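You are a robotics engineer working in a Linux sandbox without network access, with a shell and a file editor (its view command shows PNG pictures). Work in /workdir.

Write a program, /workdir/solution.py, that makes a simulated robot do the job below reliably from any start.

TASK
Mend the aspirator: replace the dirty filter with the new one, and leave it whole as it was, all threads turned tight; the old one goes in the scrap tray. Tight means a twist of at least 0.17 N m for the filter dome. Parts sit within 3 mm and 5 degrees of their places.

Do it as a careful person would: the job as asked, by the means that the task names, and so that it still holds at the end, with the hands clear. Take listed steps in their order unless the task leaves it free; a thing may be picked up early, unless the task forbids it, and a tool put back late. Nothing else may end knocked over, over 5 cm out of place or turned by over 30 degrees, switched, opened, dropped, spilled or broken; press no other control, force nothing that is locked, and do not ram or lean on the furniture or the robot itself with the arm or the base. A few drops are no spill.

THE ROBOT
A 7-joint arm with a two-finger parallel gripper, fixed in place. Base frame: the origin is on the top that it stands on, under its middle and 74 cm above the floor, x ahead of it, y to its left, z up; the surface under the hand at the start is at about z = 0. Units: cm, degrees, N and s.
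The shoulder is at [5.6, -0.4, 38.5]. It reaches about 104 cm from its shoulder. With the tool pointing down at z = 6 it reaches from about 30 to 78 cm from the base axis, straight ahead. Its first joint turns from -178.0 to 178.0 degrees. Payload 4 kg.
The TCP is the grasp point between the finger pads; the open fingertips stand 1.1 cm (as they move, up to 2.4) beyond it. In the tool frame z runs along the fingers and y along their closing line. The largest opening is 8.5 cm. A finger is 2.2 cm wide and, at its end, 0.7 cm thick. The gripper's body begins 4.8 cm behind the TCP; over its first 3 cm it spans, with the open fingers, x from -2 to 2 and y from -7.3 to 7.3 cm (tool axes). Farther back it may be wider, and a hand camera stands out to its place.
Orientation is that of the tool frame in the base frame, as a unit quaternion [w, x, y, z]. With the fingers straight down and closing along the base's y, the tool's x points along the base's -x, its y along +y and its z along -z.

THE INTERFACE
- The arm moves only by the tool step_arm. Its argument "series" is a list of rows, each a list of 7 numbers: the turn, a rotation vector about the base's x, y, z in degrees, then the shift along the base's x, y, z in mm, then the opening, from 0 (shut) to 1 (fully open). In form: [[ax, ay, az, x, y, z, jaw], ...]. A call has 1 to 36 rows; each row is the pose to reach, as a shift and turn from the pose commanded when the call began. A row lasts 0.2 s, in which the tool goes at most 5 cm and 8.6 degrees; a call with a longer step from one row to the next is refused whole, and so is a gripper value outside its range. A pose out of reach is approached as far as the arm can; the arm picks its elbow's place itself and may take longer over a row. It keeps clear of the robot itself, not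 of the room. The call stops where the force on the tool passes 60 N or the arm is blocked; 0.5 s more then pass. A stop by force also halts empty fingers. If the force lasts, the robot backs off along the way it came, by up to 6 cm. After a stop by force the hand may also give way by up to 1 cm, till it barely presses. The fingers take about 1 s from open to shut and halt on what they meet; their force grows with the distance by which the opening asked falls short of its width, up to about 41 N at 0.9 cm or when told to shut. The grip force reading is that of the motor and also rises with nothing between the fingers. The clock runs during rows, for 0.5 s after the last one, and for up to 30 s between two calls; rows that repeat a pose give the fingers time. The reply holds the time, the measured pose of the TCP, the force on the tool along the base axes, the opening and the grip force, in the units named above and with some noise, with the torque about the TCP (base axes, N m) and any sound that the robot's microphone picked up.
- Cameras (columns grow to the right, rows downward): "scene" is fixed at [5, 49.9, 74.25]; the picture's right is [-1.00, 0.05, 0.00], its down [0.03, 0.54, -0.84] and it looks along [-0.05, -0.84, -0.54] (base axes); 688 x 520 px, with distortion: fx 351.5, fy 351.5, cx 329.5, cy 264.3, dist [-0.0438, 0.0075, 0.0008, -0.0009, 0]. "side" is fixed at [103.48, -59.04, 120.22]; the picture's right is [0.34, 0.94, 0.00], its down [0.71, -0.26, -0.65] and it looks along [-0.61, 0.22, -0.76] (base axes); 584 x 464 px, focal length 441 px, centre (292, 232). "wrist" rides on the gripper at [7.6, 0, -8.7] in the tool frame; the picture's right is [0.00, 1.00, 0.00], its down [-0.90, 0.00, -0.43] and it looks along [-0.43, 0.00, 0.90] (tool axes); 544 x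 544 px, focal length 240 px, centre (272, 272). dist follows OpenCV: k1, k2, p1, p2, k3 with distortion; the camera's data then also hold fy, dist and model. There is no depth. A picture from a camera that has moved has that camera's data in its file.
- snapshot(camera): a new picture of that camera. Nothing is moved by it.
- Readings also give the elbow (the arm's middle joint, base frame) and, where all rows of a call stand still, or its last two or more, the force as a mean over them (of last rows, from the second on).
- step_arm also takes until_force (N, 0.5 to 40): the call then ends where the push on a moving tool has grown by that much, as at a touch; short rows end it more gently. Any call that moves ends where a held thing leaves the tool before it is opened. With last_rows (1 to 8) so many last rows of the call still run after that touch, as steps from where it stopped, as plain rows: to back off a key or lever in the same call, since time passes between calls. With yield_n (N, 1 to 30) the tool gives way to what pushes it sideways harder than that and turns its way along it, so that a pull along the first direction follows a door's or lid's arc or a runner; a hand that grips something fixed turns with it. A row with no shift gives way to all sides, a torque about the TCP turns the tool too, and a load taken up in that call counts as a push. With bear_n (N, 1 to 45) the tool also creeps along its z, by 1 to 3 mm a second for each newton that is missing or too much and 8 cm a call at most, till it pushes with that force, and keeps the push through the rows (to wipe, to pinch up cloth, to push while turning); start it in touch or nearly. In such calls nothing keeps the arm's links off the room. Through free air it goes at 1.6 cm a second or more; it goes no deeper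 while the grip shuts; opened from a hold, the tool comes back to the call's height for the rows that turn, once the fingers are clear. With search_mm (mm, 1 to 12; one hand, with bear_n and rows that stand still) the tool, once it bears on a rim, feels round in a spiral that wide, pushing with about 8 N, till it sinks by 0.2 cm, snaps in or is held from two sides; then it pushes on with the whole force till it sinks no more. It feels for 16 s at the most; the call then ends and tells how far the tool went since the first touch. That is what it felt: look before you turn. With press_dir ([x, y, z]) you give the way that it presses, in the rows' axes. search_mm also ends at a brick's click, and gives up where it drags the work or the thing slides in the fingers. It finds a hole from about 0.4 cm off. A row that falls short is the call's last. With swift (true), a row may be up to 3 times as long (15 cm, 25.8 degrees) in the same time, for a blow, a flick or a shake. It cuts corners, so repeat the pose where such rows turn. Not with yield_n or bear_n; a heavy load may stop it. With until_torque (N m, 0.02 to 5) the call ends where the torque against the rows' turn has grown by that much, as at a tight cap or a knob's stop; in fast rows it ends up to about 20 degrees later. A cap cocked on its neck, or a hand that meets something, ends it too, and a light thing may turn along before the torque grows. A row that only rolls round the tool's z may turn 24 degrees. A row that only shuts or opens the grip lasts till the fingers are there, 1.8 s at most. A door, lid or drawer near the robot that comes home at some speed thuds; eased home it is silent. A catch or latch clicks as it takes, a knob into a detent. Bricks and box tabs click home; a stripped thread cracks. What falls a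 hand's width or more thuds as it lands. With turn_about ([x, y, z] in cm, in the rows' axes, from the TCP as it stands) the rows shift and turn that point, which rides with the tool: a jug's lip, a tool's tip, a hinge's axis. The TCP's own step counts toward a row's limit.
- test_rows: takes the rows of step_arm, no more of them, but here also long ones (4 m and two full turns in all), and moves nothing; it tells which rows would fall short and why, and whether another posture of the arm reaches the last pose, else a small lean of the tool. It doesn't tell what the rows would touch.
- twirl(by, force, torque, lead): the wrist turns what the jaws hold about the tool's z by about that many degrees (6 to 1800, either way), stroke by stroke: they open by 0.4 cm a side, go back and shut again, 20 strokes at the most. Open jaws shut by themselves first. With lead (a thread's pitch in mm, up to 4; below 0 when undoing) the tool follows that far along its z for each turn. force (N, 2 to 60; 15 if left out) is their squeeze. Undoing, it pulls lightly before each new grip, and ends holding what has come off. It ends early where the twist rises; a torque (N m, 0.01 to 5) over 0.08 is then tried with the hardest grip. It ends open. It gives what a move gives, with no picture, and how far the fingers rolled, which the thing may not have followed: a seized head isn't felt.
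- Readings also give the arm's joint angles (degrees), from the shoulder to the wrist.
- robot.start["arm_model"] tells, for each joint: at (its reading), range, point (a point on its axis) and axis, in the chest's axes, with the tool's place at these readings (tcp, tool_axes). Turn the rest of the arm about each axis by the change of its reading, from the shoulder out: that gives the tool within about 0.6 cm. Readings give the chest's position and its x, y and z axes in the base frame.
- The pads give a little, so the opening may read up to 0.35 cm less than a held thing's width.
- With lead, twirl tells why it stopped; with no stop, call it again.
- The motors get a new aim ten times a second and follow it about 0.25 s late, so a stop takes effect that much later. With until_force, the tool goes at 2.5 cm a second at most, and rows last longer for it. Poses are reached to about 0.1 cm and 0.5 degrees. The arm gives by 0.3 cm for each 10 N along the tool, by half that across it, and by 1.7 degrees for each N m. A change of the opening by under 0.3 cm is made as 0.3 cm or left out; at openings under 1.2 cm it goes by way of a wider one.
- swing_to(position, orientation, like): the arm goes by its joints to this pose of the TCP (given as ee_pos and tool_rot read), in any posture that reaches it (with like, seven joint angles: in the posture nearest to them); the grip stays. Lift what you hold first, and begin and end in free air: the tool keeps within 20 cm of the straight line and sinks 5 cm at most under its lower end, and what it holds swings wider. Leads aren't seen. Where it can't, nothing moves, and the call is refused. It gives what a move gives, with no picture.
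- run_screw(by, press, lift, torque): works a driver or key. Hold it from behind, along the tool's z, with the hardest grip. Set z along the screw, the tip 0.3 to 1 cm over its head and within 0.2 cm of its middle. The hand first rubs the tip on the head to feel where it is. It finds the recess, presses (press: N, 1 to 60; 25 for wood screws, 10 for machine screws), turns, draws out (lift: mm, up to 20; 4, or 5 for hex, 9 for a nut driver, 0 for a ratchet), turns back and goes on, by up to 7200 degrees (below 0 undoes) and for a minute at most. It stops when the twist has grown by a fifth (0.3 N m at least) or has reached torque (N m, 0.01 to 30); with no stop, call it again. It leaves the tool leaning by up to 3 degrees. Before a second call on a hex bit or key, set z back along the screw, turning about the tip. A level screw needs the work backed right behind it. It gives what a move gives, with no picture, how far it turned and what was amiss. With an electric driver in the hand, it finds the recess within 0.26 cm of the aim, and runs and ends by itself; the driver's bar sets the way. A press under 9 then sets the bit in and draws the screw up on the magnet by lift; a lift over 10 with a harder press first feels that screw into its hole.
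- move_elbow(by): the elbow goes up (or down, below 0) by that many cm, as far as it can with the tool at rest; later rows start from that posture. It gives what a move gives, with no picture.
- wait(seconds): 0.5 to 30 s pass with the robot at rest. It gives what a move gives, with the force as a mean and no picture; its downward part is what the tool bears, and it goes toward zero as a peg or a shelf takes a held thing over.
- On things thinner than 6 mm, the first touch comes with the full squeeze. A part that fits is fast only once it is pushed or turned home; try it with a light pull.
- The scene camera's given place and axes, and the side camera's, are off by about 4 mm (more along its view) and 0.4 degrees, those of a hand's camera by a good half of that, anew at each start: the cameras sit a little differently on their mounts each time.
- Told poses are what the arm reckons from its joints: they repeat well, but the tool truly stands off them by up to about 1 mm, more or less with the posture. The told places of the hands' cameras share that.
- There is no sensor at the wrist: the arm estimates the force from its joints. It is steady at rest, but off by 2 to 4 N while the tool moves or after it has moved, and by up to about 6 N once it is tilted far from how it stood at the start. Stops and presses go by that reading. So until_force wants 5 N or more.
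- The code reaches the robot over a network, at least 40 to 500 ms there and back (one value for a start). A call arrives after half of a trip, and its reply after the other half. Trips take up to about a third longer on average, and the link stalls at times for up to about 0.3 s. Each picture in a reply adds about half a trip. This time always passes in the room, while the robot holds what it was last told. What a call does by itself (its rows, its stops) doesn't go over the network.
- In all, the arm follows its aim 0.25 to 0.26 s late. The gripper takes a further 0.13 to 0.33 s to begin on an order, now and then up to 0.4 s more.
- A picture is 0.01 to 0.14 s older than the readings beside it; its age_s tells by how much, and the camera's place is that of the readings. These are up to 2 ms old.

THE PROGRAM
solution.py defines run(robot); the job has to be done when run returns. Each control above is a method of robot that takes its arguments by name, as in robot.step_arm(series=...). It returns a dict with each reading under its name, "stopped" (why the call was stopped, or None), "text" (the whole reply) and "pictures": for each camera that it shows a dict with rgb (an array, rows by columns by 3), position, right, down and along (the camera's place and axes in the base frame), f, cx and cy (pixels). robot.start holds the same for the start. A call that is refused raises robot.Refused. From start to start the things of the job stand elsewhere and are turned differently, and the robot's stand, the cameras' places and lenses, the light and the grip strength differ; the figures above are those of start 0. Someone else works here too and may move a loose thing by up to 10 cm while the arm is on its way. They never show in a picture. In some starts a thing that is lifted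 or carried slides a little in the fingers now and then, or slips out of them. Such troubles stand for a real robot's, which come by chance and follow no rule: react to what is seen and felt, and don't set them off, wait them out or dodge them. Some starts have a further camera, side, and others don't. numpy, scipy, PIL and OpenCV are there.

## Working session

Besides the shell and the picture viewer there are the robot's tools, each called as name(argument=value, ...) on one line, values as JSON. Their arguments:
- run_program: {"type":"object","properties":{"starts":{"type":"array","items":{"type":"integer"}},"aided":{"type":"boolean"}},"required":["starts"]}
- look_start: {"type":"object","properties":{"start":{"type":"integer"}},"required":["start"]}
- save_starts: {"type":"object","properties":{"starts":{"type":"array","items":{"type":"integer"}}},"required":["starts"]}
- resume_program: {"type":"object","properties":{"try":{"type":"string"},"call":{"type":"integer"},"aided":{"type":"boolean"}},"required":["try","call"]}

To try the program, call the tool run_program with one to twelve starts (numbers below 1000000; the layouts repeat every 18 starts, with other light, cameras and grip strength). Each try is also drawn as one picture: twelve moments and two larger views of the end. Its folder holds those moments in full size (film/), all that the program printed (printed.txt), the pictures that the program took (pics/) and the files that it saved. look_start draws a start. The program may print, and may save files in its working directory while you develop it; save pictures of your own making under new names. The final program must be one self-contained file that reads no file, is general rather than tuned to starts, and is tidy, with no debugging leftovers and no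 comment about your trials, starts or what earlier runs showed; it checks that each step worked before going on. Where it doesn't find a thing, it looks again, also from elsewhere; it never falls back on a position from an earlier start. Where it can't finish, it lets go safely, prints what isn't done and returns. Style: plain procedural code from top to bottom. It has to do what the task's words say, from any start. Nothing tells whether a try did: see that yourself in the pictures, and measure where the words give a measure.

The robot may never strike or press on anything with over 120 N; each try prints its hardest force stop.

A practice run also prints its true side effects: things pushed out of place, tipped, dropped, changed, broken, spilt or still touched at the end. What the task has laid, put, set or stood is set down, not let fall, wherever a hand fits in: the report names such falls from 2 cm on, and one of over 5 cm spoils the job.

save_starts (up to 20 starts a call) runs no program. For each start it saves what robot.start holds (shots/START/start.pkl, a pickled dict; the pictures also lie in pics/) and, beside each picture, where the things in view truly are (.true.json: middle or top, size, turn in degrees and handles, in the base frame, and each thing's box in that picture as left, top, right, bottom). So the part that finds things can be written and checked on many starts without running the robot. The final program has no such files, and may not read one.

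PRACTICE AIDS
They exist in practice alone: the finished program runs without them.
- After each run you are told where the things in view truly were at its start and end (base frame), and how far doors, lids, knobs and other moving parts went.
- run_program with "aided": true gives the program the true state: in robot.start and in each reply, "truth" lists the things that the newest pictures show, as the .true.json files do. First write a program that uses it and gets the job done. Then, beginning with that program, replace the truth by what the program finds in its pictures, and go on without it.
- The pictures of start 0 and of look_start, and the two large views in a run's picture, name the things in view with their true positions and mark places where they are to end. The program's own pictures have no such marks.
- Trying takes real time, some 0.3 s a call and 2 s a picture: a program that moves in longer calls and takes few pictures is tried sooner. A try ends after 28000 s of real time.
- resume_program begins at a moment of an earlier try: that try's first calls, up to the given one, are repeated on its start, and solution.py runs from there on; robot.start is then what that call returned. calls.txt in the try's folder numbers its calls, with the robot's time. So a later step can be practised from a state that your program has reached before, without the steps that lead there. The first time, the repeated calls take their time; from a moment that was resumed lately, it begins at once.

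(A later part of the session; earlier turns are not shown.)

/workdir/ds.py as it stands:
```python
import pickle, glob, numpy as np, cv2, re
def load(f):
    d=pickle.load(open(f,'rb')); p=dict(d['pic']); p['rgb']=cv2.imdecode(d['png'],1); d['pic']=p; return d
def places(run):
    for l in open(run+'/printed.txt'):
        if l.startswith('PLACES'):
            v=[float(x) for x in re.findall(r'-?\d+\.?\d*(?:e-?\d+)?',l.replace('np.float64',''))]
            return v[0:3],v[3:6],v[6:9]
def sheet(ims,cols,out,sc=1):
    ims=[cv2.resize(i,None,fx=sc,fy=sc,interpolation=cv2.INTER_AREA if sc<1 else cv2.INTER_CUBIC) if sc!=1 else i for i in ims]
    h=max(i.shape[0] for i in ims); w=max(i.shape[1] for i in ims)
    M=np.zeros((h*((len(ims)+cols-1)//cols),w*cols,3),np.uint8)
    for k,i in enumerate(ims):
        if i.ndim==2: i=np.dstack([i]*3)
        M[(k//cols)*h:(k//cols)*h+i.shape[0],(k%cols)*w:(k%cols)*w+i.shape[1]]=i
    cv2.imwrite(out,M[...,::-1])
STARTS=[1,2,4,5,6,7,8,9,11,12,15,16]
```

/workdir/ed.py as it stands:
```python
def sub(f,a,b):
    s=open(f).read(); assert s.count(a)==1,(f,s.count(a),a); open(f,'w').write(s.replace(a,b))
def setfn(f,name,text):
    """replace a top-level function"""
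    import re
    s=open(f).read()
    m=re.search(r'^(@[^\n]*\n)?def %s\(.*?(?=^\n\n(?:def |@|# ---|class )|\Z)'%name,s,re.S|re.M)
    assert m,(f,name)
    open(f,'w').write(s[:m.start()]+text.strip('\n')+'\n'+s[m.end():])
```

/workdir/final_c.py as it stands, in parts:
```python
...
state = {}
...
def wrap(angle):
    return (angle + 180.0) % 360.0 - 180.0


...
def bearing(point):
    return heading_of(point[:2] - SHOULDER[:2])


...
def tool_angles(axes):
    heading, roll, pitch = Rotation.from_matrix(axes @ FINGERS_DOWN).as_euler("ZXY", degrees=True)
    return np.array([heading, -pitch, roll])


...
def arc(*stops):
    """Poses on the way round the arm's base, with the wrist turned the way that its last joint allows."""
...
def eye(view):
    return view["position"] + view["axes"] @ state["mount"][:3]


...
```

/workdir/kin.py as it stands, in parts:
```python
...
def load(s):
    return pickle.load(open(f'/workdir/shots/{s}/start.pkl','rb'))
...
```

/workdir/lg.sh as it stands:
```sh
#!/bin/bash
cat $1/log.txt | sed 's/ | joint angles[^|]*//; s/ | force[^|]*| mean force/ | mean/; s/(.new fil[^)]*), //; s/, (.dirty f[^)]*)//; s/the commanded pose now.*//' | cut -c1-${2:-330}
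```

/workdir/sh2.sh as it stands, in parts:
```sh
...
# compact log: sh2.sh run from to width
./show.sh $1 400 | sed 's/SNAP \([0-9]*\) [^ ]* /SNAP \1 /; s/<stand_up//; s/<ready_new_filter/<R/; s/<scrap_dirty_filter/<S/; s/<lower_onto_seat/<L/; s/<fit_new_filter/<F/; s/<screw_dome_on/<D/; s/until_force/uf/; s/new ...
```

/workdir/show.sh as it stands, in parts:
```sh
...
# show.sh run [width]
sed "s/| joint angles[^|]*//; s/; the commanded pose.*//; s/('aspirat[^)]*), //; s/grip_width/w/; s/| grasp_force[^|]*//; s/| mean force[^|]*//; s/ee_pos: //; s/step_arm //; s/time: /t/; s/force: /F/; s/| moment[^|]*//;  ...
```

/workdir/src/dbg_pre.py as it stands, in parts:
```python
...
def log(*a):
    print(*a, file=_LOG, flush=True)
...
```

run_program(starts=[2,5,7,13,15,16], aided=true)

```text
start 2: the program ran to its end; ended at 433 s after 129 calls; force stops 0; side effects: none; picture: runs/035_start2/film.png
truly, at the start (base frame, cm): aspirator middle [36.4, 48.7, 4.2], turned 92.0 degrees; new filter middle [30.9, 23.2, 1.9], turned -154.0 degrees; filter dome middle [35.6, 53.4, 9.1], turned 92.0 degrees; dirty filter middle [35.6, 53.4, 9.1], turned 92.0 degrees; scrap tray top [32.9, 73.2, 0.4], turned 82.0 degrees; filter leaflet middle [10.5, 49.8, 13.3], turned 87.0 degrees
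truly, at the end (base frame, cm): aspirator middle [36.3, 48.6, 4.2], turned 90.0 degrees; new filter middle [35.7, 53.4, 9.1], turned -20.0 degrees; filter dome middle [35.7, 53.4, 9.1], turned 166.0 degrees; dirty filter middle [33.3, 73.8, 2.5], turned 114.0 degrees; scrap tray top [32.9, 73.2, 0.4], turned 82.0 degrees; filter leaflet middle [10.5, 49.8, 13.3], turned 87.0 degrees; scrap tray middle [32.9, 73.2, 1.4], turned 82.0 degrees; filter board middle [33.3, 29.6, 0.5], turned 97.0 degrees
The new filter is in, the dome is tight and the dirty filter is in the scrap tray.

start 5: the program ran to its end; ended at 438 s after 137 calls; force stops 0; side effects: none; picture: runs/035_start5/film.png
truly, at the start (base frame, cm): aspirator middle [54.1, -19.5, 4.2], turned 121.0 degrees; new filter middle [66.4, -38.7, 2.3], turned -121.0 degrees; filter dome middle [51.1, -15.7, 9.1], turned 121.0 degrees; dirty filter middle [51.1, -15.7, 9.1], turned 121.0 degrees; scrap tray top [35.4, -5.8, 0.4], turned 145.0 degrees; filter leaflet middle [39.4, -36.6, 13.3], turned 133.0 degrees; filter board middle [67.0, -36.2, 0.5], turned 138.0 degrees; scrap tray middle [35.4, -5.8, 1.4], turned 145.0 degrees
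truly, at the end (base frame, cm): aspirator middle [54.0, -19.5, 4.2], turned 121.0 degrees; new filter middle [51.1, -15.7, 9.1], turned 142.0 degrees; filter dome middle [51.1, -15.7, 9.1], turned -59.0 degrees; dirty filter middle [35.3, -5.7, 2.5], turned 135.0 degrees; scrap tray top [35.4, -5.8, 0.4], turned 145.0 degrees; filter leaflet middle [39.4, -36.6, 13.3], turned 133.0 degrees; scrap tray middle [35.4, -5.8, 1.4], turned 145.0 degrees; filter board middle [67.0, -36.2, 0.5], turned 138.0 degrees
The new filter is in, the dome is tight and the dirty filter is in the scrap tray.

start 7: the program ran to its end; ended at 509 s after 184 calls; force stops 0; side effects: none; picture: runs/035_start7/film.png
truly, at the start (base frame, cm): aspirator middle [13.3, -57.0, 4.2], turned -39.0 degrees; new filter middle [9.1, -44.0, 1.4], turned -28.0 degrees; filter dome middle [17.4, -59.6, 9.1], turned -39.0 degrees; dirty filter middle [17.4, -59.6, 9.1], turned -39.0 degrees; scrap tray top [30.5, -71.8, 0.4], turned -62.0 degrees; filter leaflet middle [37.4, -50.4, 13.3], turned -40.0 degrees
truly, at the end (base frame, cm): aspirator middle [13.4, -56.9, 4.2], turned -39.0 degrees; new filter middle [17.5, -59.5, 9.1], turned -73.0 degrees; filter dome middle [17.5, -59.5, 9.1], turned 155.0 degrees; dirty filter middle [32.1, -75.5, 1.8], turned 32.0 degrees; scrap tray top [30.5, -71.8, 0.4], turned -62.0 degrees; filter leaflet middle [37.1, -50.5, 13.3], turned -40.0 degrees; scrap tray middle [30.5, -71.8, 1.4], turned -62.0 degrees; filter board middle [-0.4, -44.2, 0.5], turned -38.0 degrees
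The new filter is in, the dome is tight and the dirty filter is in the scrap tray.

start 13: the program ran to its end; ended at 448 s after 162 calls; force stops 0; side effects: peel dirty was dropped, not set down; picture: runs/035_start13/film.png
truly, at the start (base frame, cm): aspirator middle [60.1, -9.8, 4.2], turned 134.0 degrees; new filter middle [74.9, -29.2, 2.3], turned 14.0 degrees; filter dome middle [56.4, -6.8, 9.1], turned 134.0 degrees; dirty filter middle [56.4, -6.8, 9.1], turned 134.0 degrees; scrap tray top [43.1, -0.7, 0.4], turned 135.0 degrees; scrap tray middle [43.1, -0.7, 1.4], turned 135.0 degrees
truly, at the end (base frame, cm): aspirator middle [60.1, -9.8, 4.2], turned 134.0 degrees; new filter middle [56.3, -6.8, 9.1], turned 154.0 degrees; filter dome middle [56.3, -6.8, 9.1], turned -106.0 degrees; dirty filter middle [43.3, -0.7, 2.5], turned 155.0 degrees; scrap tray top [43.1, -0.7, 0.4], turned 135.0 degrees; filter leaflet middle [46.8, -30.1, 13.3], turned 131.0 degrees; scrap tray middle [43.1, -0.7, 1.4], turned 135.0 degrees; filter board middle [70.6, -28.7, 0.5], turned 136.0 degrees
The new filter is in, the dome is tight and the dirty filter is in the scrap tray.

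start 15: the program ran to its end; ended at 511 s after 152 calls; force stops 0; side effects: none; picture: runs/035_start15/film.png
truly, at the start (base frame, cm): aspirator middle [23.8, 44.9, 4.2], turned 67.0 degrees; new filter middle [-2.6, 46.3, 1.4], turned 108.0 degrees; filter dome middle [25.2, 49.5, 9.1], turned 67.0 degrees; dirty filter middle [25.2, 49.5, 9.1], turned 67.0 degrees; scrap tray top [34.3, 66.2, 0.4], turned 37.0 degrees; filter board middle [3.5, 31.5, 0.5], turned 32.0 degrees; filter leaflet middle [12.9, 72.1, 13.3], turned 49.0 degrees; scrap tray middle [34.3, 66.2, 1.4], turned 37.0 degrees
truly, at the end (base frame, cm): aspirator middle [23.8, 44.9, 4.2], turned 67.0 degrees; new filter middle [25.2, 49.5, 9.1], turned 12.0 degrees; filter dome middle [25.2, 49.5, 9.1], turned 49.0 degrees; dirty filter middle [33.7, 64.6, 2.5], turned 64.0 degrees; scrap tray top [34.3, 66.2, 0.4], turned 37.0 degrees; filter leaflet middle [12.9, 72.1, 13.3], turned 49.0 degrees; scrap tray middle [34.3, 66.2, 1.4], turned 37.0 degrees; filter board middle [3.5, 31.5, 0.5], turned 32.0 degrees
The new filter is in, the dome is tight and the dirty filter is in the scrap tray.

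start 16: the program ran to its end; ended at 471 s after 139 calls; force stops 0; side effects: peel dirty was dropped, not set down; picture: runs/035_start16/film.png
truly, at the start (base frame, cm): aspirator middle [55.5, -16.3, 4.2], turned 127.0 degrees; new filter middle [66.8, -35.6, 2.3], turned -81.0 degrees; filter dome middle [52.1, -12.9, 9.1], turned 127.0 degrees; dirty filter middle [52.1, -12.9, 9.1], turned 127.0 degrees; scrap tray top [35.5, -2.6, 0.4], turned 122.0 degrees
truly, at the end (base frame, cm): aspirator middle [55.4, -16.3, 4.2], turned 127.0 degrees; new filter middle [52.0, -12.8, 9.1], turned -25.0 degrees; filter dome middle [52.0, -12.8, 9.1], turned -51.0 degrees; dirty filter middle [34.4, 1.1, 2.5], turned 142.0 degrees; scrap tray top [35.5, -2.6, 0.4], turned 122.0 degrees; scrap tray middle [35.5, -2.6, 1.4], turned 122.0 degrees; filter leaflet middle [29.3, -35.0, 13.3], turned 124.0 degrees; filter board middle [63.4, -33.3, 0.5], turned 133.0 degrees
The new filter is in, the dome is tight and the dirty filter is in the scrap tray.
```

```bash
cd /workdir && python ev.py runs/035_start* | cut -c1-700
```

```text
035_start13 insp DROP ready_new_filter ! Lost new filter insp DROP ready_new_filter ! Lost new filter insp tw-740 DROP park_dome ! Lost filter dome inspNone insp DROP #105 thud in set_down scrap_dirty_filter ! Lost dirty filter insp t10.93 snap@45 t10.97 tw701 row4 top14.83
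035_start15 insp DROP ready_new_filter ! Lost new filter insp DROP ready_new_filter ! Lost new filter insp tw-740 DROP #95 thud in set_down scrap_dirty_filter ! Lost dirty filter insp t10.9 snap@32 t10.91 tw882 row3 top14.83
035_start16 insp DROP ready_new_filter ! Lost new filter insp DROP ready_new_filter ! Lost new filter insp tw-750 DROP scrap_dirty_filter ! Lost dirty filter insp t10.84 snap@45 t10.87 tw711 row4 top14.8
035_start2 insp tw-730 DROP scrap_dirty_filter ! Lost dirty filter insp t10.9 snap@32 DROP screw_dome_on ! Lost filter dome insp t10.99 tw795 row3 top14.82
035_start5 insp ready_new_filter ! Lost new filter insp tw-750 DROP #74 thud in set_down scrap_dirty_filter ! Lost dirty filter insp t11.87 #109 search([-0.11, -0.04, 0.0] z10.93) snap@20 t10.95 tw711 row4 top14.82
035_start7 insp DROP ready_new_filter ! Lost new filter insp #58 STOP #62 STOP tw-730 DROP park_dome ! Lost filter dome inspNone insp DROP scrap_dirty_filter ! Lost dirty filter inspNone insp fit_new_filter ! Lost new filter insp t10.97 snap@32 DROP screw_dome_on ! Lost filter dome insp t11.02 tw692 row3 top14.81
```

```bash
cd /workdir && awk '/^[0-9]/{n=$1} n>=36&&n<=68' runs/035_start7/log.txt | sed 's/ | moment[^|]*//; s/ | mean force[^|]*//; s/<persist//; s/<ready_new_filter//; s/the commanded pose now.*//; s/ | grasp_force[^|]*//' | grep -v "fit_part inspect\|guess_part\|bore_dark" | cut -c1-330; grep -n "spot_leaflet" runs/035_start7/log.txt; grep -c "stops so far" runs/0[123]*/log.txt | grep -v ":0"
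```

```text
36 SNAP 13 look<look_at<inspect<find<stand_up [('aspirat', [13.3, -57.0, 4.2], -39.0, 0), ('new fil', [9.2, -44.1, 1.4], -36.0, 90), ('filter ', [17.4, -59.6, 9.1], -39.0, 0), ('dirty f', [17.4, -59.6, 9.1], -39.0, 0)]
  # likely_spots (new filter) -> ([8.0, -45.2, 1.8], [12.2, -39.6, 1.8]) 
  # fit_part guess_on_floor new filter ([9.13, -44.21, 1.22], [-0.58, -0.78, 0.21], 0.87)
  # fit_part guess_on_floor new filter ([7.92, -45.8, 2.1], [0.0, 0.0, 1.0], -0.49)
  # fit_part guess_on_floor new filter ([9.13, -44.21, 1.22], [0.58, 0.78, -0.22], 0.87)
  # fit_part guess_on_floor new filter ([7.92, -45.8, 2.1], [0.0, 0.0, -1.0], -0.49)
  # fit_part guess_on_floor new filter ([9.3, -43.98, 1.16], [0.58, 0.8, 0.15], 0.89)
  # fit_part guess_on_floor new filter ([9.3, -43.98, 1.15], [0.58, 0.8, 0.15], 0.89)
  # fit_part guess_on_floor new filter ([9.25, -44.04, 1.4], [0.5, 0.87, 0.0], 0.80)
  # fit_part guess_on_floor new filter ([9.3, -43.98, 1.16], [-0.58, -0.8, -0.15], 0.89)
  # fit_part guess_on_floor new filter ([9.31, -43.72, 7.7], [0.0, 0.0, 1.0], -0.64)
  # fit_part guess_on_floor new filter ([6914954161.44, -1719113180.69, -53532279370.65], [0.1, -0.07, -0.99], -0.00)
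  # fit_part guess_on_floor new filter ([9.31, -43.72, 7.7], [0.0, 0.0, -1.0], -0.64)
  # fit_part guess_on_floor new filter ([9.3, -43.97, 1.16], [0.58, 0.8, 0.15], 0.89)
  # fit_part guess_on_floor new filter ([9.68, -47.41, 8.83], [0.17, 0.63, -0.76], 0.17)
  # fit_part guess_on_floor new filter ([9.32, -44.51, 7.0], [0.5, 0.87, 0.0], 0.01)
  # fit_part guess_on_floor new filter ([9.3, -43.98, 1.15], [0.58, 0.8, 0.15], 0.89)
  # fit_part guess_on_floor new filter ([10.57, -42.13, 2.1], [0.0, 0.0, 1.0], -0.57)
  # fit_part guess_on_floor new filter ([9.13, -44.19, 1.35], [-0.58, -0.79, 0.21], 0.86)
  # fit_part guess_on_floor new filter ([10.57, -42.13, 2.1], [0.0, 0.0, -1.0], -0.57)
  # fit_part guess_on_floor new filter ([9.3, -43.98, 1.16], [0.58, 0.8, 0.15], 0.89)
  # fit_part guess_on_floor new filter ([9.3, -43.98, 1.16], [0.58, 0.8, 0.15], 0.89)
  # fit_part guess_on_floor new filter ([9.2, -44.05, 1.4], [-0.17, 0.98, 0.0], 0.39)
37 step_arm travel<look_at<inspect<find 3  time: 81.2 | ee_pos: [2.82, -42.71, 10.6] | force: [-0.2, -0.4, -0.8]| grip_width: 8.51| joint angles: [-92.6, 48.0, 1.0, 97.1, 1.3, 47.0, 6.9]
38 SNAP 14 look<look_at<inspect<find<stand_up [('aspirat', [13.3, -57.0, 4.2], -39.0, 0), ('new fil', [9.2, -44.1, 1.4], -36.0, 90), ('filter ', [17.4, -59.6, 9.1], -39.0, 0), ('dirty f', [17.4, -59.6, 9.1], -39.0, 0)]
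39 step_arm travel<look_at<inspect<find 22  time: 86.9 | ee_pos: [12.57, -42.29, 14.82] | force: [-0.7, -0.2, -0.8]| grip_width: 8.51| joint angles: [-92.5, 37.1, -23.4, 118.0, 51.6, 28.0, 92.4]
40 SNAP 15 look<look_at<inspect<find<stand_up [('aspirat', [13.3, -57.0, 4.2], -39.0, 0), ('new fil', [9.2, -44.1, 1.4], -36.0, 90), ('filter ', [17.4, -59.6, 9.1], -39.0, 0), ('dirty f', [17.4, -59.6, 9.1], -39.0, 0)]
  # inspect (new filter) -> ([9.24, -44.05, 1.47], [-0.59, -0.81, 0.01]) 
41 step_arm travel<hover<take<stand_up 21  time: 95.4 | ee_pos: [6.69, -41.02, 8.11] | force: [-1.5, -1.2, -1.0]| grip_width: 5.99| joint angles: [-133.8, 56.6, -35.0, 132.6, -2.4, -17.3, 84.8]
42 move_elbow travel<hover<take<stand_up 0 {'by': 30} time: 98.2 | ee_pos: [6.68, -41.03, 8.13] | force: [-0.7, -0.9, -0.6]| grip_width: 5.99| joint angles: [-119.9, 50.5, -15.5, 133.0, 40.6, -23.0, 37.4] | out of reach, approached as far as the arm can: row 1
43 SNAP 16 look<hover<take<stand_up [('aspirat', [13.3, -57.0, 4.2], -39.0, 0), ('new fil', [9.2, -44.1, 1.4], -36.0, 90), ('filter ', [17.4, -59.6, 9.1], -39.0, 0), ('dirty f', [17.4, -59.6, 9.1], -39.0, 0)]
  # fit_part hover new filter ([9.2, -43.99, 1.47], [-0.59, -0.81, 0.01], 0.82)
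44 step_arm shift<reach_for<take<stand_up 13 {'until_force': 12} time: 102.1 | ee_pos: [8.63, -43.35, 2.88] | force: [-0.9, -1.7, -0.9]| grip_width: 5.99| joint angles: [-112.8, 59.4, -11.4, 128.1, 35.8, -28.8, 39.8]
45 step_arm set_opening<grip<take<stand_up 2  time: 103.8 | ee_pos: [8.62, -43.33, 2.95] | force: [-2.1, -1.4, 1.8]| grip_width: 4.32| joint angles: [-113.6, 59.3, -12.1, 127.8, 36.6, -27.6, 39.2]
46 step_arm shift<lift<take<stand_up 12 {'until_force': 30} time: 107.0 | ee_pos: [8.6, -43.34, 5.9] | force: [-3.2, 0.3, 0.1]| grip_width: 4.32| joint angles: [-115.3, 54.5, -14.7, 129.0, 37.9, -23.7, 36.7]
  # aside_pose () -> ([4.67, -67.0, 3.13], arr) 
47 step_arm travel<put_aside<stand_up 18  time: 111.4 | ee_pos: [4.66, -67.08, 7.14] | force: [-0.8, -0.6, -0.3]| grip_width: 4.28| joint angles: [-99.5, 71.9, -24.6, 48.7, 26.5, 63.4, -12.1]
48 step_arm shift<set_down<put_aside<stand_up 7 {'until_force': 10} time: 113.6 | ee_pos: [4.7, -66.95, 4.66] | force: [-0.7, -0.6, 0.7]| grip_width: 4.28| joint angles: [-99.2, 73.9, -23.9, 48.8, 26.6, 61.3, -12.1]
49 step_arm shift<lower_to_touch<set_down<put_aside<stand_up 25 {'until_force': 5} time: 117.4 | ee_pos: [4.72, -66.93, 3.37] | force: [-0.6, 0.7, -0.9]| grip_width: 4.28| joint angles: [-99.1, 75.1, -23.4, 48.5, 26.5, 60.3, -12.1] | stopped in row 15: the force on the tool changed by as much as was asked; 
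50 step_arm set_opening<let_go<set_down<put_aside<stand_up 2  time: 119.0 | ee_pos: [4.72, -66.94, 3.37] | force: [-0.6, 0.5, -1.2]| grip_width: 6.16| joint angles: [-99.1, 75.1, -23.4, 48.5, 26.5, 60.3, -12.1]
51 step_arm shift<rise<set_down<put_aside<stand_up 3  time: 120.3 | ee_pos: [4.67, -66.95, 10.34] | force: [-0.8, 0.8, -1.4]| grip_width: 6.16| joint angles: [-99.2, 69.0, -23.7, 48.7, 24.5, 65.9, -11.2]
52 step_arm travel<hover<take<stand_up 13  time: 123.7 | ee_pos: [1.94, -66.96, 8.46] | force: [-0.8, 0.1, 0.4]| grip_width: 4.28| joint angles: [-110.0, 74.8, -22.6, 42.5, 0.3, 68.5, -78.0]
53 SNAP 17 look<hover<take<stand_up [('aspirat', [13.3, -57.0, 4.2], -39.0, 0), ('new fil', [4.7, -66.8, 1.4], -91.0, 90), ('filter ', [17.4, -59.6, 9.1], -39.0, 0), ('dirty f', [17.4, -59.6, 9.1], -39.0, 0)]
  # fit_part hover new filter ([4.84, -66.76, 1.39], [-1.0, 0.01, 0.0], 0.85)
54 step_arm shift<reach_for<take<stand_up 13 {'until_force': 12} time: 127.5 | ee_pos: [4.25, -66.65, 2.72] | force: [-1.1, -0.2, 1.3]| grip_width: 4.28| joint angles: [-108.1, 79.3, -21.6, 43.2, -0.3, 63.4, -77.6]
55 step_arm settle<reach_for<take<stand_up 2  time: 128.6 | ee_pos: [4.27, -66.76, 2.8] | force: [-1.4, -0.1, 1.2]| grip_width: 4.28| joint angles: [-108.0, 79.3, -21.6, 42.8, -0.3, 63.7, -77.7]
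56 step_arm set_opening<grip<take<stand_up 2  time: 130.4 | ee_pos: [4.26, -66.78, 2.82] | force: [-1.4, -0.3, 1.3]| grip_width: 2.75| joint angles: [-108.0, 79.3, -21.6, 42.8, -0.3, 63.7, -77.7]
57 step_arm shift<lift<take<stand_up 13 {'until_force': 30} time: 133.8 | ee_pos: [4.21, -66.84, 5.84] | force: [-1.7, 0.0, -0.1]| grip_width: 2.75| joint angles: [-108.1, 76.4, -21.4, 43.6, -0.8, 65.6, -78.3]
  # aside_pose () -> ([-7.54, -58.01, 2.68], arr) 
58 step_arm travel<put_aside<stand_up 21  time: 140.3 | ee_pos: [-6.41, -58.92, 12.32] | force: [0.0, -2.2, -4.3]| grip_width: 2.75| joint angles: [-58.3, 91.9, 57.5, 127.2, -4.1, -81.0, -69.3] | the forearm leant on something, up to 65 N | hardest press of base, trunk or arm so far: 63 N | stops so far: 1 | stopped in row 21: t
59 move_elbow travel<put_aside<stand_up 0 {'by': 30} time: 143.5 | ee_pos: [-6.42, -58.93, 12.33] | force: [-0.2, -4.0, -3.7]| grip_width: 2.75| joint angles: [-94.2, 69.3, 9.9, 126.1, -0.5, -84.3, -11.8] | out of reach, approached as far as the arm can: row 1 | hardest press of base, trunk or arm so far: 63 N | stops so far: 1
60 step_arm travel<put_aside<stand_up 2  time: 144.7 | ee_pos: [-7.54, -58.02, 6.6] | force: [0.3, -3.7, -3.8]| grip_width: 2.75| joint angles: [-95.1, 77.3, 9.6, 122.1, -1.9, -86.4, -10.9] | hardest press of base, trunk or arm so far: 63 N | stops so far: 1
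61 step_arm shift<set_down<put_aside<stand_up 7 {'until_force': 10} time: 146.8 | ee_pos: [-7.48, -57.99, 4.25] | force: [0.1, -4.2, -3.6]| grip_width: 2.75| joint angles: [-95.0, 80.8, 9.3, 119.6, -2.5, -87.3, -11.1] | hardest press of base, trunk or arm so far: 63 N | stops so far: 1
62 step_arm shift<lower_to_touch<set_down<put_aside<stand_up 25 {'until_force': 5} time: 151.4 | ee_pos: [-7.5, -58.03, 2.56] | force: [0.8, -3.3, -4.5]| grip_width: 2.75| joint angles: [-94.9, 83.5, 9.2, 117.5, -3.2, -88.2, -11.2] | hardest press of base, trunk or arm so far: 63 N | stops so far: 1 | stopped in row 19: the forc
63 step_arm set_opening<let_go<set_down<put_aside<stand_up 2  time: 153.2 | ee_pos: [-7.49, -58.03, 2.56] | force: [0.8, -3.4, -4.7]| grip_width: 4.64| joint angles: [-94.9, 83.5, 9.2, 117.5, -3.2, -88.2, -11.2] | hardest press of base, trunk or arm so far: 63 N | stops so far: 1
64 step_arm shift<rise<set_down<put_aside<stand_up 2  time: 154.4 | ee_pos: [-7.56, -57.94, 9.55] | force: [1.0, -4.4, -4.9]| grip_width: 4.64| joint angles: [-94.2, 72.7, 10.9, 125.1, -1.3, -84.5, -11.5] | hardest press of base, trunk or arm so far: 63 N | stops so far: 1
65 step_arm travel<hover 10  time: 157.7 | ee_pos: [-7.81, -59.56, 9.78] | force: [-1.3, -0.5, 0.5]| grip_width: 4.64| joint angles: [-106.4, 59.6, -6.5, 68.3, 6.9, 52.3, -4.3] | hardest press of base, trunk or arm so far: 63 N | stops so far: 1
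66 SNAP 18 look<hover [('aspirat', [13.3, -57.0, 4.2], -39.0, 0), ('new fil', [-7.9, -59.5, 2.1], -92.0, 0), ('filter ', [17.4, -59.6, 9.1], -39.0, 0), ('dirty f', [17.4, -59.6, 9.1], -39.0, 0)]
  # fit_part hover new filter ([-7.78, -59.46, 2.1], [0.0, 0.0, 1.0], 0.76)
  # ready_new_filter () -> True 
67 step_arm travel<overview<unscrew_dome<park_dome 12  time: 161.3 | ee_pos: [13.76, -56.42, 40.09] | force: [0.1, -1.1, -1.5]| grip_width: 4.64| joint angles: [-90.1, 28.4, -13.3, 72.0, 7.7, 68.3, -5.4] | hardest press of base, trunk or arm so far: 63 N | stops so far: 1
68 SNAP 19 look<overview<unscrew_dome<park_dome [('aspirat', [13.3, -57.0, 4.2], -39.0, 0), ('new fil', [-7.9, -59.5, 2.1], -92.0, 0), ('filter ', [17.4, -59.6, 9.1], -39.0, 0), ('dirty f', [17.4, -59.6, 9.1], -39.0, 0)]
9:  # spot_leaflet () -> ([37.31, -50.5, 320.85], 0.94) 
runs/018_start0/log.txt:12
runs/035_start7/log.txt:93
```

```bash
cd /workdir && cat kin.py | head -60; grep "^58 " runs/035_start7/log.txt | cut -c250-; cat > t32.py <<'EOF'
import re,glob,ast,numpy as np,collections
rows=[]
for f in sorted(glob.glob('runs/0[123]*/log.txt')):
    if int(f[5:8])<19: continue
    prev=None
    for l in open(f):
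        m=re.search(r'joint angles: (\[[^\]]*\])',l)
        if not m: continue
        q=np.radians(ast.literal_eval(m.group(1)))
        # swivel of the elbow about the shoulder-wrist line
        from scipy.spatial.transform import Rotation as R
        R2=R.from_euler('ZY',[q[0],q[1]]); e=R2.apply([0,0,42.1]); R4=R2*R.from_euler('ZY',[q[2],q[3]]); w=e+R4.apply([0,0,31.4])
        u=w/np.linalg.norm(w); up=np.array([0,0,1.])-u[2]*u; up/=np.linalg.norm(up); p=e-(e@u)*u
        sw=np.degrees(np.arctan2(np.cross(up,p)@u,up@p))
        if prev is not None and 'travel' in l and 'step_arm' in l: rows.append((abs(sw),round(sw),round(prev[0]),f[5:-8],l.split()[0],l.split()[2][:36],round(np.degrees(prev[1][5])),round(np.degrees(q[5])),round(np.degrees(prev[1][6])),round(np.degrees(q[6])),round(e[2]+38.5)))
        prev=sw,q
a=np.array([r[0] for r in rows]); print(len(a),np.percentile(a,[50,90,99]))
for r in sorted(rows,reverse=True)[:32]: print(*r[1:])
EOF
python t32.py
```

```text
import numpy as np, pickle
from scipy.spatial.transform import Rotation as Rot
def load(s):
    return pickle.load(open(f'/workdir/shots/{s}/start.pkl','rb'))
def fk(m, chest, q):
    R=np.eye(3); t=np.zeros(3); pts=[]; axs=[]
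    for i in range(7):
        a=R@np.array(m['axis'][i]); a/=np.linalg.norm(a); p=R@np.array(m['point'][i])+t
        pts.append(p+chest); axs.append(a)
        Ri=Rot.from_rotvec(a*np.radians(q[i]-m['at'][i])).as_matrix()
        R=Ri@R; t=Ri@(t-p)+p
    return R@np.array(m['tcp'])+t+chest, R@np.array(m['tool_axes']).T, np.array(pts), np.array(axs)
if __name__=='__main__':
    np.set_printoptions(precision=2,suppress=True)
    for s in (0,2,6):
        d=load(s); m=d['arm_model']; c=np.array(d['chest position'])
        p,R,pts,axs=fk(m,c,np.zeros(7)); print(p,'\n',R,'\n',pts,'\n',axs)
    d=load(0); m=d['arm_model']; c=np.array(d['chest position'])
    print(fk(m,c,[-13.9, 91.9, 106.0, 27.7, -105.1, 96.0, 66.6])[:2])
    print(fk(m,c,[0, 40, 0, 80, 0, 60, 0])[:2])
    print(fk(m,c,[0, 40, 0, 80, 0, 60, 30])[:2])
 -81.0, -69.3] | the forearm leant on something, up to 65 N | hardest press of base, trunk or arm so far: 63 N | stops so far: 1 | stopped in row 21: the arm was blocked (forearm on something outside); the commanded pose is now the measured one
2374 [ 5.89005932 15.25922926 36.07547814]
68 -21 035_start7 58 travel<put_aside<stand_up<ready_new_ 66 -81 -78 -69 37
-49 -11 021_start1 90 travel<put_aside<stand_up<park_dome 48 -94 30 48 37
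44 4 020_start11 61 travel<put_aside<stand_up<park_dome 65 -72 -57 -43 44
42 19 019_start17 12 travel<survey<persist 59 68 15 -85 61
42 1 019_start3 30 travel<put_aside<stand_up<ready_new_ 80 -90 -55 -41 41
41 0 028_start5014 153 travel<put_aside<stand_up<park_dome< 66 -83 -44 -40 44
-39 -13 028_start5018 8 travel<survey<persist 51 68 -12 90 59
-39 24 020_start5 143 travel<put_aside<stand_up<park_dome 73 -78 45 37 43
-39 -13 034_start6 8 travel<survey<persist 56 71 -11 93 57
-39 -14 019_start6 8 travel<survey<persist 56 71 -12 93 57
-39 -3 028_start5003 25 travel<hover<take<stand_up<ready_new 3 35 44 123 63
-39 -14 021_start6 8 travel<survey<persist 56 71 -12 93 57
-39 -14 020_start6 8 travel<survey<persist 56 71 -12 93 57
38 16 030_start12 12 travel<survey<persist 60 67 12 -89 61
38 16 034_start12 12 travel<survey<persist 60 68 12 -89 61
38 16 019_start12 12 travel<survey<persist 59 67 13 -89 61
38 15 019_start3 13 travel<survey<persist 47 58 18 -78 66
-38 -13 030_start6 8 travel<survey<persist 56 70 -11 93 58
37 15 021_start7 13 travel<survey<persist 61 68 11 -90 61
37 14 019_start11 11 travel<survey<persist 54 62 13 -84 63
-37 -12 028_start5029 8 travel<survey<persist 52 68 -11 91 59
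37 14 020_start11 11 travel<survey<persist 54 62 14 -85 63
36 15 035_start7 13 travel<survey<persist 61 68 11 -91 61
-36 -16 020_start5 119 travel<hover<take<stand_up<park_dome 27 57 49 119 59
36 14 035_start5 13 travel<survey<persist 44 55 17 -76 67
36 15 028_start5018 13 travel<survey<persist 61 68 11 -91 61
36 14 020_start5 13 travel<survey<persist 45 55 18 -77 67
36 13 021_start4 13 travel<survey<persist 50 59 14 -82 65
36 13 030_start4 13 travel<survey<persist 50 59 15 -82 65
36 14 021_start2 12 travel<survey<persist 62 68 9 -91 61
36 13 020_start2 12 travel<survey<persist 62 68 9 -92 61
36 13 034_start4 13 travel<survey<persist 50 59 14 -82 65
```

View /workdir/runs/035_start7/film.png

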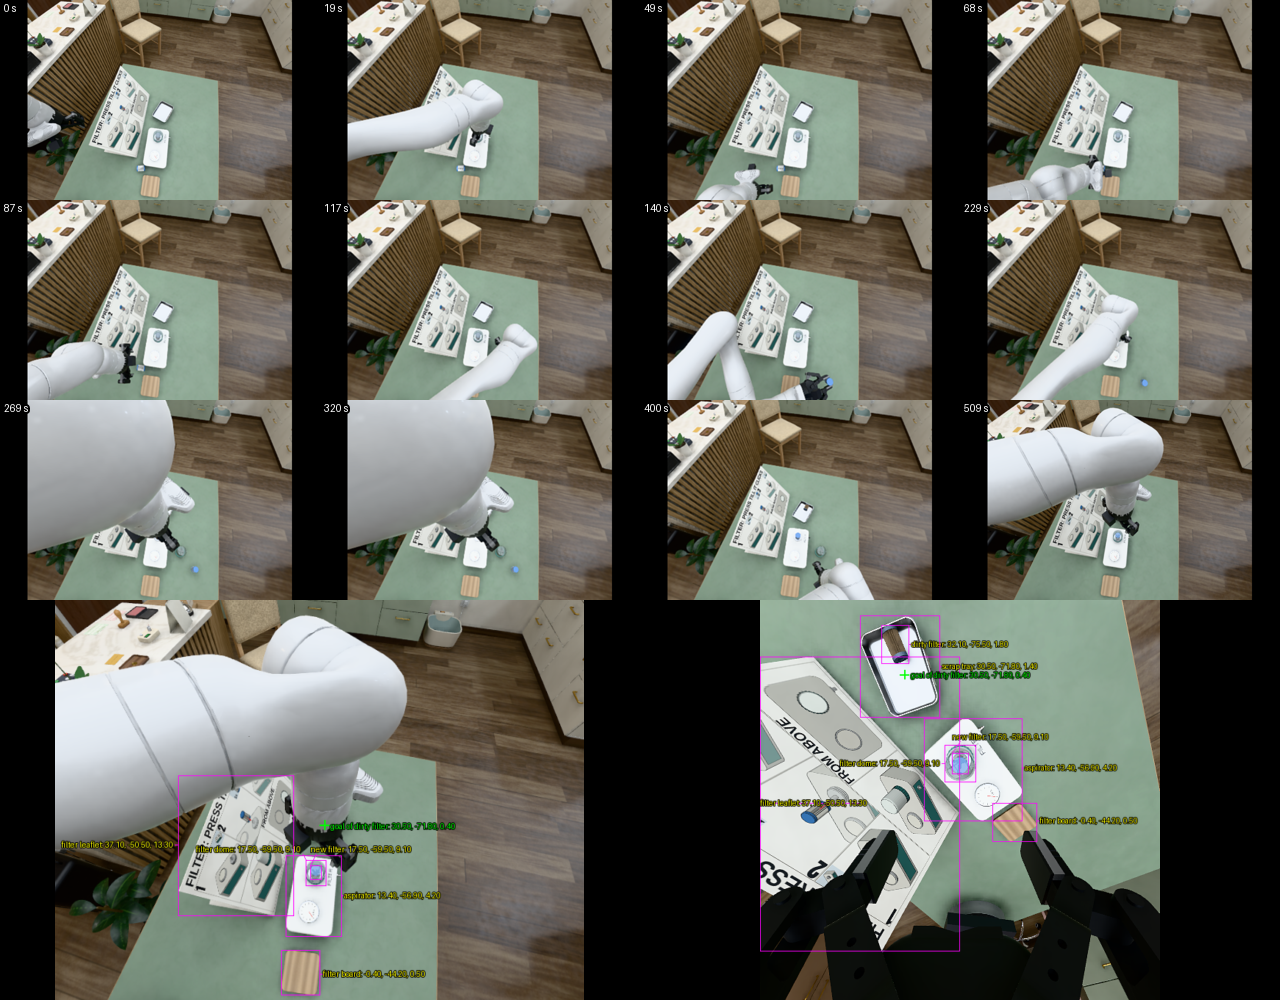

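```bash
cd /workdir && cat > ik.py <<'EOF'
# ideal arm + least-norm joint steps, to foresee where the elbow goes
import numpy as np
from scipy.spatial.transform import Rotation as R
SH=np.array([6.0,0,38.5])
def Rz(a): c,s=np.cos(a),np.sin(a); return np.array([[c,-s,0],[s,c,0],[0,0,1]])
def Ry(a): c,s=np.cos(a),np.sin(a); return np.array([[c,0,s],[0,1,0],[-s,0,c]])
def fk(q):
    M=np.eye(3); p=SH.copy(); P=[];A=[]
    for i,a in enumerate(q):
        if i==3: p=p+42.1*M[:,2]
        if i==5: p=p+31.4*M[:,2]
        P.append(p); A.append(M[:,2] if i%2==0 else M[:,1]); M=M@(Rz(a) if i%2==0 else Ry(a))
    return p+31*M[:,2], M@Rz(np.pi), np.array(P), np.array(A)
def swivel(q):
    _,_,P,_=fk(q); e=P[3]-SH; u=P[5]-SH; u/=np.linalg.norm(u); up=np.array([0,0,1.])-u[2]*u; up/=np.linalg.norm(up); p=e-(e@u)*u
    return np.degrees(np.arctan2(np.cross(up,p)@u,up@p))
def follow(q,poses,W=np.ones(7),sub=3):
    out=[]
    for tcp,ax in poses:
        for k in range(sub):
            p,M,P,A=fk(q); J=np.vstack([np.cross(A,p-P).T/100,A.T])
            e=np.r_[(tcp-p)/100,R.from_matrix(ax@M.T).as_rotvec()]/(sub-k)
            q=q+W*(J.T@np.linalg.solve(J@(W[:,None]*J.T)+1e-4*np.eye(6),e))
        out.append(q)
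    return out
EOF
cat > t33.py <<'EOF'
from vs import *
import ik,re,ast,pickle
moves=[]
for f in sorted(glob.glob('runs/0[123]*/log.txt')):
    if int(f[5:8])<19: continue
    prev=None
    for l in open(f):
        m=re.search(r'joint angles: (\[[^\]]*\])',l)
        if not m: continue
        q=np.radians(ast.literal_eval(m.group(1)))
        if prev is not None and 'travel' in l and 'step_arm' in l and int(l.split()[3])<36: moves.append((f[5:-8],l.split()[0],l.split()[2],prev,q))
        prev=q
pickle.dump(moves,open('moves.pkl','wb'))
print(np.round(ik.fk(np.radians([-47.6, 30.3, 16.1, 78.4, -8.5, 72.5, -115.9]))[1],2))
big=sorted(moves,key=lambda m:-abs(ik.swivel(m[4])-ik.swivel(m[3])))
err=[]
for run,n,who,q0,q1 in big[:8]+big[8:400:25]:
    state['reply']={'joint angles':np.degrees(q0)}
    a,b=ik.fk(q0)[:2],ik.fk(q1)[:2]
    qs=ik.follow(q0,arc(a,b))
    print(run,n,who[:28],'swivel from %.0f to %.0f, model %.0f (max %.0f)'%(ik.swivel(q0),ik.swivel(q1),ik.swivel(qs[-1]),max(abs(ik.swivel(q)) for q in qs)))
EOF
python t33.py
```

```text
[[ 0.09  1.   -0.  ]
 [ 1.   -0.09 -0.  ]
 [-0.   -0.   -1.  ]]
035_start7 58 travel<put_aside<stand_up<re swivel from -21 to 68, model 73 (max 73)
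020_start5 143 travel<put_aside<stand_up<pa swivel from 24 to -39, model -52 (max 52)
030_start14 40 travel<put_aside<stand_up<re swivel from 19 to -28, model -25 (max 25)
020_start11 160 travel<hover<take<lower_onto swivel from -27 to 19, model 16 (max 26)
028_start5000 43 travel<put_aside<stand_up<re swivel from 16 to -30, model -20 (max 20)
028_start5018 42 travel<put_aside<stand_up<re swivel from 20 to -24, model -32 (max 32)
028_start5019 58 travel<put_aside<stand_up<pa swivel from -48 to -4, model -66 (max 66)
035_start15 79 travel<put_aside<stand_up<pa swivel from -47 to -4, model -65 (max 65)
020_start1 41 travel<hover<take<stand_up<r swivel from 15 to -28, model -38 (max 38)
035_start5 58 travel<put_aside<stand_up<pa swivel from -42 to -5, model -60 (max 60)
030_start14 59 travel<overview<round_housin swivel from -42 to -7, model -64 (max 64)
020_start1 65 travel<overview<round_housin swivel from -25 to 4, model -172 (max 180)
028_start5015 36 travel<put_aside<stand_up<re swivel from -9 to 16, model 21 (max 21)
030_start12 225 travel<put_aside<stand_up<lo swivel from -14 to 9, model 10 (max 12)
020_start6 11 travel<survey<persist swivel from -15 to 8, model -55 (max 55)
028_start5030 12 travel<survey<persist swivel from 5 to 27, model 33 (max 33)
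035_start7 11 travel<survey<persist swivel from -7 to 15, model -50 (max 50)
035_start5 8 travel<survey<persist swivel from -3 to -25, model -29 (max 29)
021_start2 34 travel<hover<ready_new_filte swivel from 14 to -7, model -9 (max 13)
035_start2 16 travel<overview<round_housin swivel from 19 to -1, model 56 (max 56)
034_start4 48 travel<hover<ready_new_filte swivel from 13 to -6, model -13 (max 13)
021_start13 2 travel<overview<find_housing swivel from -19 to -1, model -48 (max 48)
028_start5029 49 travel<hover<ready_new_filte swivel from 13 to -4, model -11 (max 12)
028_start5018 52 travel<hover<take<stand_up<r swivel from -3 to 14, model -44 (max 44)
```

```bash
cd /workdir && python kin.py | head -22
```

```text
[  5.99   0.11 142.94] 
 [[-1. -0.  0.]
 [ 0. -1. -0.]
 [ 0. -0.  1.]] 
 [[  6.01  -0.02  25.64]
 [  6.01  -0.56  38.47]
 [  6.01  -1.2   59.51]
 [  6.    -0.56  80.55]
 [  6.     0.08 101.4 ]
 [  6.     0.1  111.99]
 [  5.99   0.12 128.74]] 
 [[ 0.  0.  1.]
 [ 0.  1.  0.]
 [ 0.  0. -1.]
 [ 0.  1. -0.]
 [ 0. -0. -1.]
 [ 0.  1.  0.]
 [-0.  0. -1.]]
[  5.97   0.15 142.93] 
 [[-1. -0. -0.]
 [ 0. -1. -0.]
 [-0. -0.  1.]] 
```

```bash
cd /workdir && python - <<'EOF'
from ed import *
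sub('ik.py',"P.append(p); A.append(M[:,2] if i%2==0 else M[:,1]); M=M@(Rz(a) if i%2==0 else Ry(a))","s=-1 if i in (2,4,6) else 1\n        P.append(p); A.append(s*M[:,2] if i%2==0 else M[:,1]); M=M@(Rz(s*a) if i%2==0 else Ry(a))")
EOF
python t33.py; python - <<'EOF'
import pickle,ik,numpy as np
moves=pickle.load(open('moves.pkl','rb'))
a=np.array([abs(ik.swivel(m[4])) for m in moves]); print(np.percentile(a,[50,90,99,100]))
for m in sorted(moves,key=lambda m:-abs(ik.swivel(m[4])))[:22]: print(m[0],m[1],m[2][:36],round(ik.swivel(m[3])),round(ik.swivel(m[4])),np.round(np.degrees(m[3][5:])),np.round(np.degrees(m[4][5:])))
EOF
```

```text
[[-1.  0.  0.]
 [ 0.  1.  0.]
 [-0.  0. -1.]]
035_start7 58 travel<put_aside<stand_up<re swivel from 21 to -68, model -79 (max 79)
020_start5 143 travel<put_aside<stand_up<pa swivel from -24 to 39, model 54 (max 54)
030_start14 40 travel<put_aside<stand_up<re swivel from -19 to 28, model 23 (max 23)
020_start11 160 travel<hover<take<lower_onto swivel from 27 to -19, model -23 (max 27)
028_start5000 43 travel<put_aside<stand_up<re swivel from -16 to 30, model 18 (max 18)
028_start5018 42 travel<put_aside<stand_up<re swivel from -20 to 24, model 24 (max 25)
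028_start5019 58 travel<put_aside<stand_up<pa swivel from 48 to 4, model 3 (max 46)
035_start15 79 travel<put_aside<stand_up<pa swivel from 47 to 4, model 3 (max 46)
020_start1 41 travel<hover<take<stand_up<r swivel from -15 to 28, model 32 (max 32)
035_start5 58 travel<put_aside<stand_up<pa swivel from 42 to 5, model 2 (max 40)
030_start14 59 travel<overview<round_housin swivel from 42 to 7, model 7 (max 41)
020_start1 65 travel<overview<round_housin swivel from 25 to -4, model -6 (max 24)
028_start5015 36 travel<put_aside<stand_up<re swivel from 9 to -16, model -18 (max 18)
030_start12 225 travel<put_aside<stand_up<lo swivel from 14 to -9, model -11 (max 12)
020_start6 11 travel<survey<persist swivel from 15 to -8, model -7 (max 14)
028_start5030 12 travel<survey<persist swivel from -5 to -27, model -27 (max 27)
035_start7 11 travel<survey<persist swivel from 7 to -15, model -15 (max 15)
035_start5 8 travel<survey<persist swivel from 3 to 25, model 25 (max 25)
021_start2 34 travel<hover<ready_new_filte swivel from -14 to 7, model 12 (max 14)
035_start2 16 travel<overview<round_housin swivel from -19 to 1, model -0 (max 18)
034_start4 48 travel<hover<ready_new_filte swivel from -13 to 6, model 14 (max 14)
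021_start13 2 travel<overview<find_housing swivel from 19 to 1, model 0 (max 18)
028_start5029 49 travel<hover<ready_new_filte swivel from -13 to 4, model 12 (max 13)
028_start5018 52 travel<hover<take<stand_up<r swivel from 3 to -14, model -16 (max 16)
[ 5.88408072 15.27025074 36.09030273 68.02524902]
035_start7 58 travel<put_aside<stand_up<ready_new_ 21 -68 [ 66. -78.] [-81. -69.]
021_start1 90 travel<put_aside<stand_up<park_dome 11 49 [48. 30.] [-94.  48.]
020_start11 61 travel<put_aside<stand_up<park_dome -4 -44 [ 65. -57.] [-72. -43.]
019_start17 12 travel<survey<persist -19 -42 [59. 15.] [ 68. -85.]
019_start3 30 travel<put_aside<stand_up<ready_new_ -1 -42 [ 80. -55.] [-90. -41.]
028_start5014 153 travel<put_aside<stand_up<park_dome< 0 -41 [ 66. -44.] [-83. -40.]
028_start5018 8 travel<survey<persist 13 39 [ 51. -12.] [68. 90.]
020_start5 143 travel<put_aside<stand_up<park_dome -24 39 [73. 45.] [-78.  37.]
034_start6 8 travel<survey<persist 13 39 [ 56. -11.] [71. 93.]
019_start6 8 travel<survey<persist 14 39 [ 56. -12.] [71. 93.]
028_start5003 25 travel<hover<take<stand_up<ready_new 3 39 [ 3. 44.] [ 35. 123.]
021_start6 8 travel<survey<persist 14 39 [ 56. -12.] [71. 93.]
020_start6 8 travel<survey<persist 14 39 [ 56. -12.] [71. 93.]
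030_start12 12 travel<survey<persist -16 -38 [60. 12.] [ 67. -89.]
034_start12 12 travel<survey<persist -16 -38 [60. 12.] [ 68. -89.]
019_start12 12 travel<survey<persist -16 -38 [59. 13.] [ 67. -89.]
019_start3 13 travel<survey<persist -15 -38 [47. 18.] [ 58. -78.]
030_start6 8 travel<survey<persist 13 38 [ 56. -11.] [70. 93.]
021_start7 13 travel<survey<persist -15 -37 [61. 11.] [ 68. -90.]
019_start11 11 travel<survey<persist -14 -37 [54. 13.] [ 62. -84.]
028_start5029 8 travel<survey<persist 12 37 [ 52. -11.] [68. 91.]
020_start11 11 travel<survey<persist -14 -37 [54. 14.] [ 62. -85.]
```

```bash
cd /workdir && cat > t34.py <<'EOF'
from vs import *
import ik,pickle,sys
moves=pickle.load(open('moves.pkl','rb'))
def top(q):
    for _ in range(200):
        s=ik.swivel(q)
        if abs(s)<8: break
        p,M,P,A=ik.fk(q); J=np.vstack([np.cross(A,p-P).T/100,A.T]); n=np.linalg.svd(J)[2][-1]*0.04
        c=min((q+n,q-n),key=lambda t:abs(ik.swivel(t)))
        if abs(ik.swivel(c))>abs(s)-0.02: break
        q=ik.follow(c,[(p,M)],sub=1)[-1]
    return q
def wturn(a,b):
    x,y=[tool_angles(m)-[bearing(p),0,0] for p,m in (a,b)]
    return np.abs(wrap(y-x)).sum()
sel=[m for m in moves if wturn(ik.fk(m[3])[:2],ik.fk(m[4])[:2])>25]
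print(len(moves),len(sel))
for piece,thr in eval(sys.argv[1]):
    res=[];calls=fixes=0
    for run,n,who,q0,q1 in sel:
        state['reply']={'joint angles':np.degrees(q0)}
        a,b=ik.fk(q0)[:2],ik.fk(q1)[:2]; way=arc(a,b)
        q=top(q0) if abs(ik.swivel(q0))>thr else q0; mx=0
        k=int(np.ceil(len(way)/np.ceil(wturn(a,b)/piece)))
        for i in range(0,len(way),k):
            qs=ik.follow(q,way[i:i+k],sub=2); q=qs[-1]; mx=max(mx,*[abs(ik.swivel(t)) for t in qs]); calls+=1
            if abs(ik.swivel(q))>thr: q=top(q); fixes+=1
        res.append((round(mx),run,n,who[7:20],np.round(np.degrees(q[4:])).tolist()))
    print('piece',piece,'thr',thr,'calls',calls,'fixes',fixes,np.percentile([r[0] for r in res],[50,90,99,100]),sorted(res,reverse=True)[:4])
EOF
python t34.py "[(999,24),(45,15)]" > a.txt & python t34.py "[(30,15),(20,15)]" > b.txt; wait; cat a.txt b.txt
```

```text
2369 853
piece 999 thr 24 calls 853 fixes 174 [ 13.    32.8   55.48 176.  ] [(176, '019_start3', '25', 'hover<take<st', [146.0, 85.0, -54.0]), (161, '035_start16', '43', 'put_aside<sta', [-1.0, -75.0, -7.0]), (158, '021_start7', '119', 'over_tray<scr', [-173.0, 75.0, -1.0]), (85, '019_start16', '30', 'put_aside<sta', [-1.0, -75.0, -7.0])]
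piece 45 thr 15 calls 2366 fixes 419 [ 11.    22.    57.36 176.  ] [(176, '019_start3', '25', 'hover<take<st', [152.0, 85.0, -55.0]), (173, '021_start7', '119', 'over_tray<scr', [-2.0, 75.0, 1.0]), (172, '035_start16', '43', 'put_aside<sta', [179.0, 75.0, -187.0]), (83, '028_start5030', '40', 'put_aside<sta', [1.0, -75.0, 9.0])]
2369 853
piece 30 thr 15 calls 3258 fixes 446 [ 11.    20.    42.92 178.  ] [(178, '035_start16', '43', 'put_aside<sta', [-1.0, -75.0, -7.0]), (177, '021_start7', '119', 'over_tray<scr', [-166.0, 76.0, -2.0]), (176, '019_start3', '25', 'hover<take<st', [146.0, 85.0, -54.0]), (65, '035_start7', '41', 'hover<take<st', [46.0, -30.0, 30.0])]
piece 20 thr 15 calls 4406 fixes 490 [ 11.    19.    40.48 177.  ] [(177, '035_start16', '43', 'put_aside<sta', [179.0, 75.0, -186.0]), (176, '019_start3', '25', 'hover<take<st', [146.0, 85.0, -54.0]), (174, '021_start7', '119', 'over_tray<scr', [-1.0, 75.0, 0.0]), (61, '035_start7', '58', 'put_aside<sta', [-1.0, -84.0, -7.0])]
```

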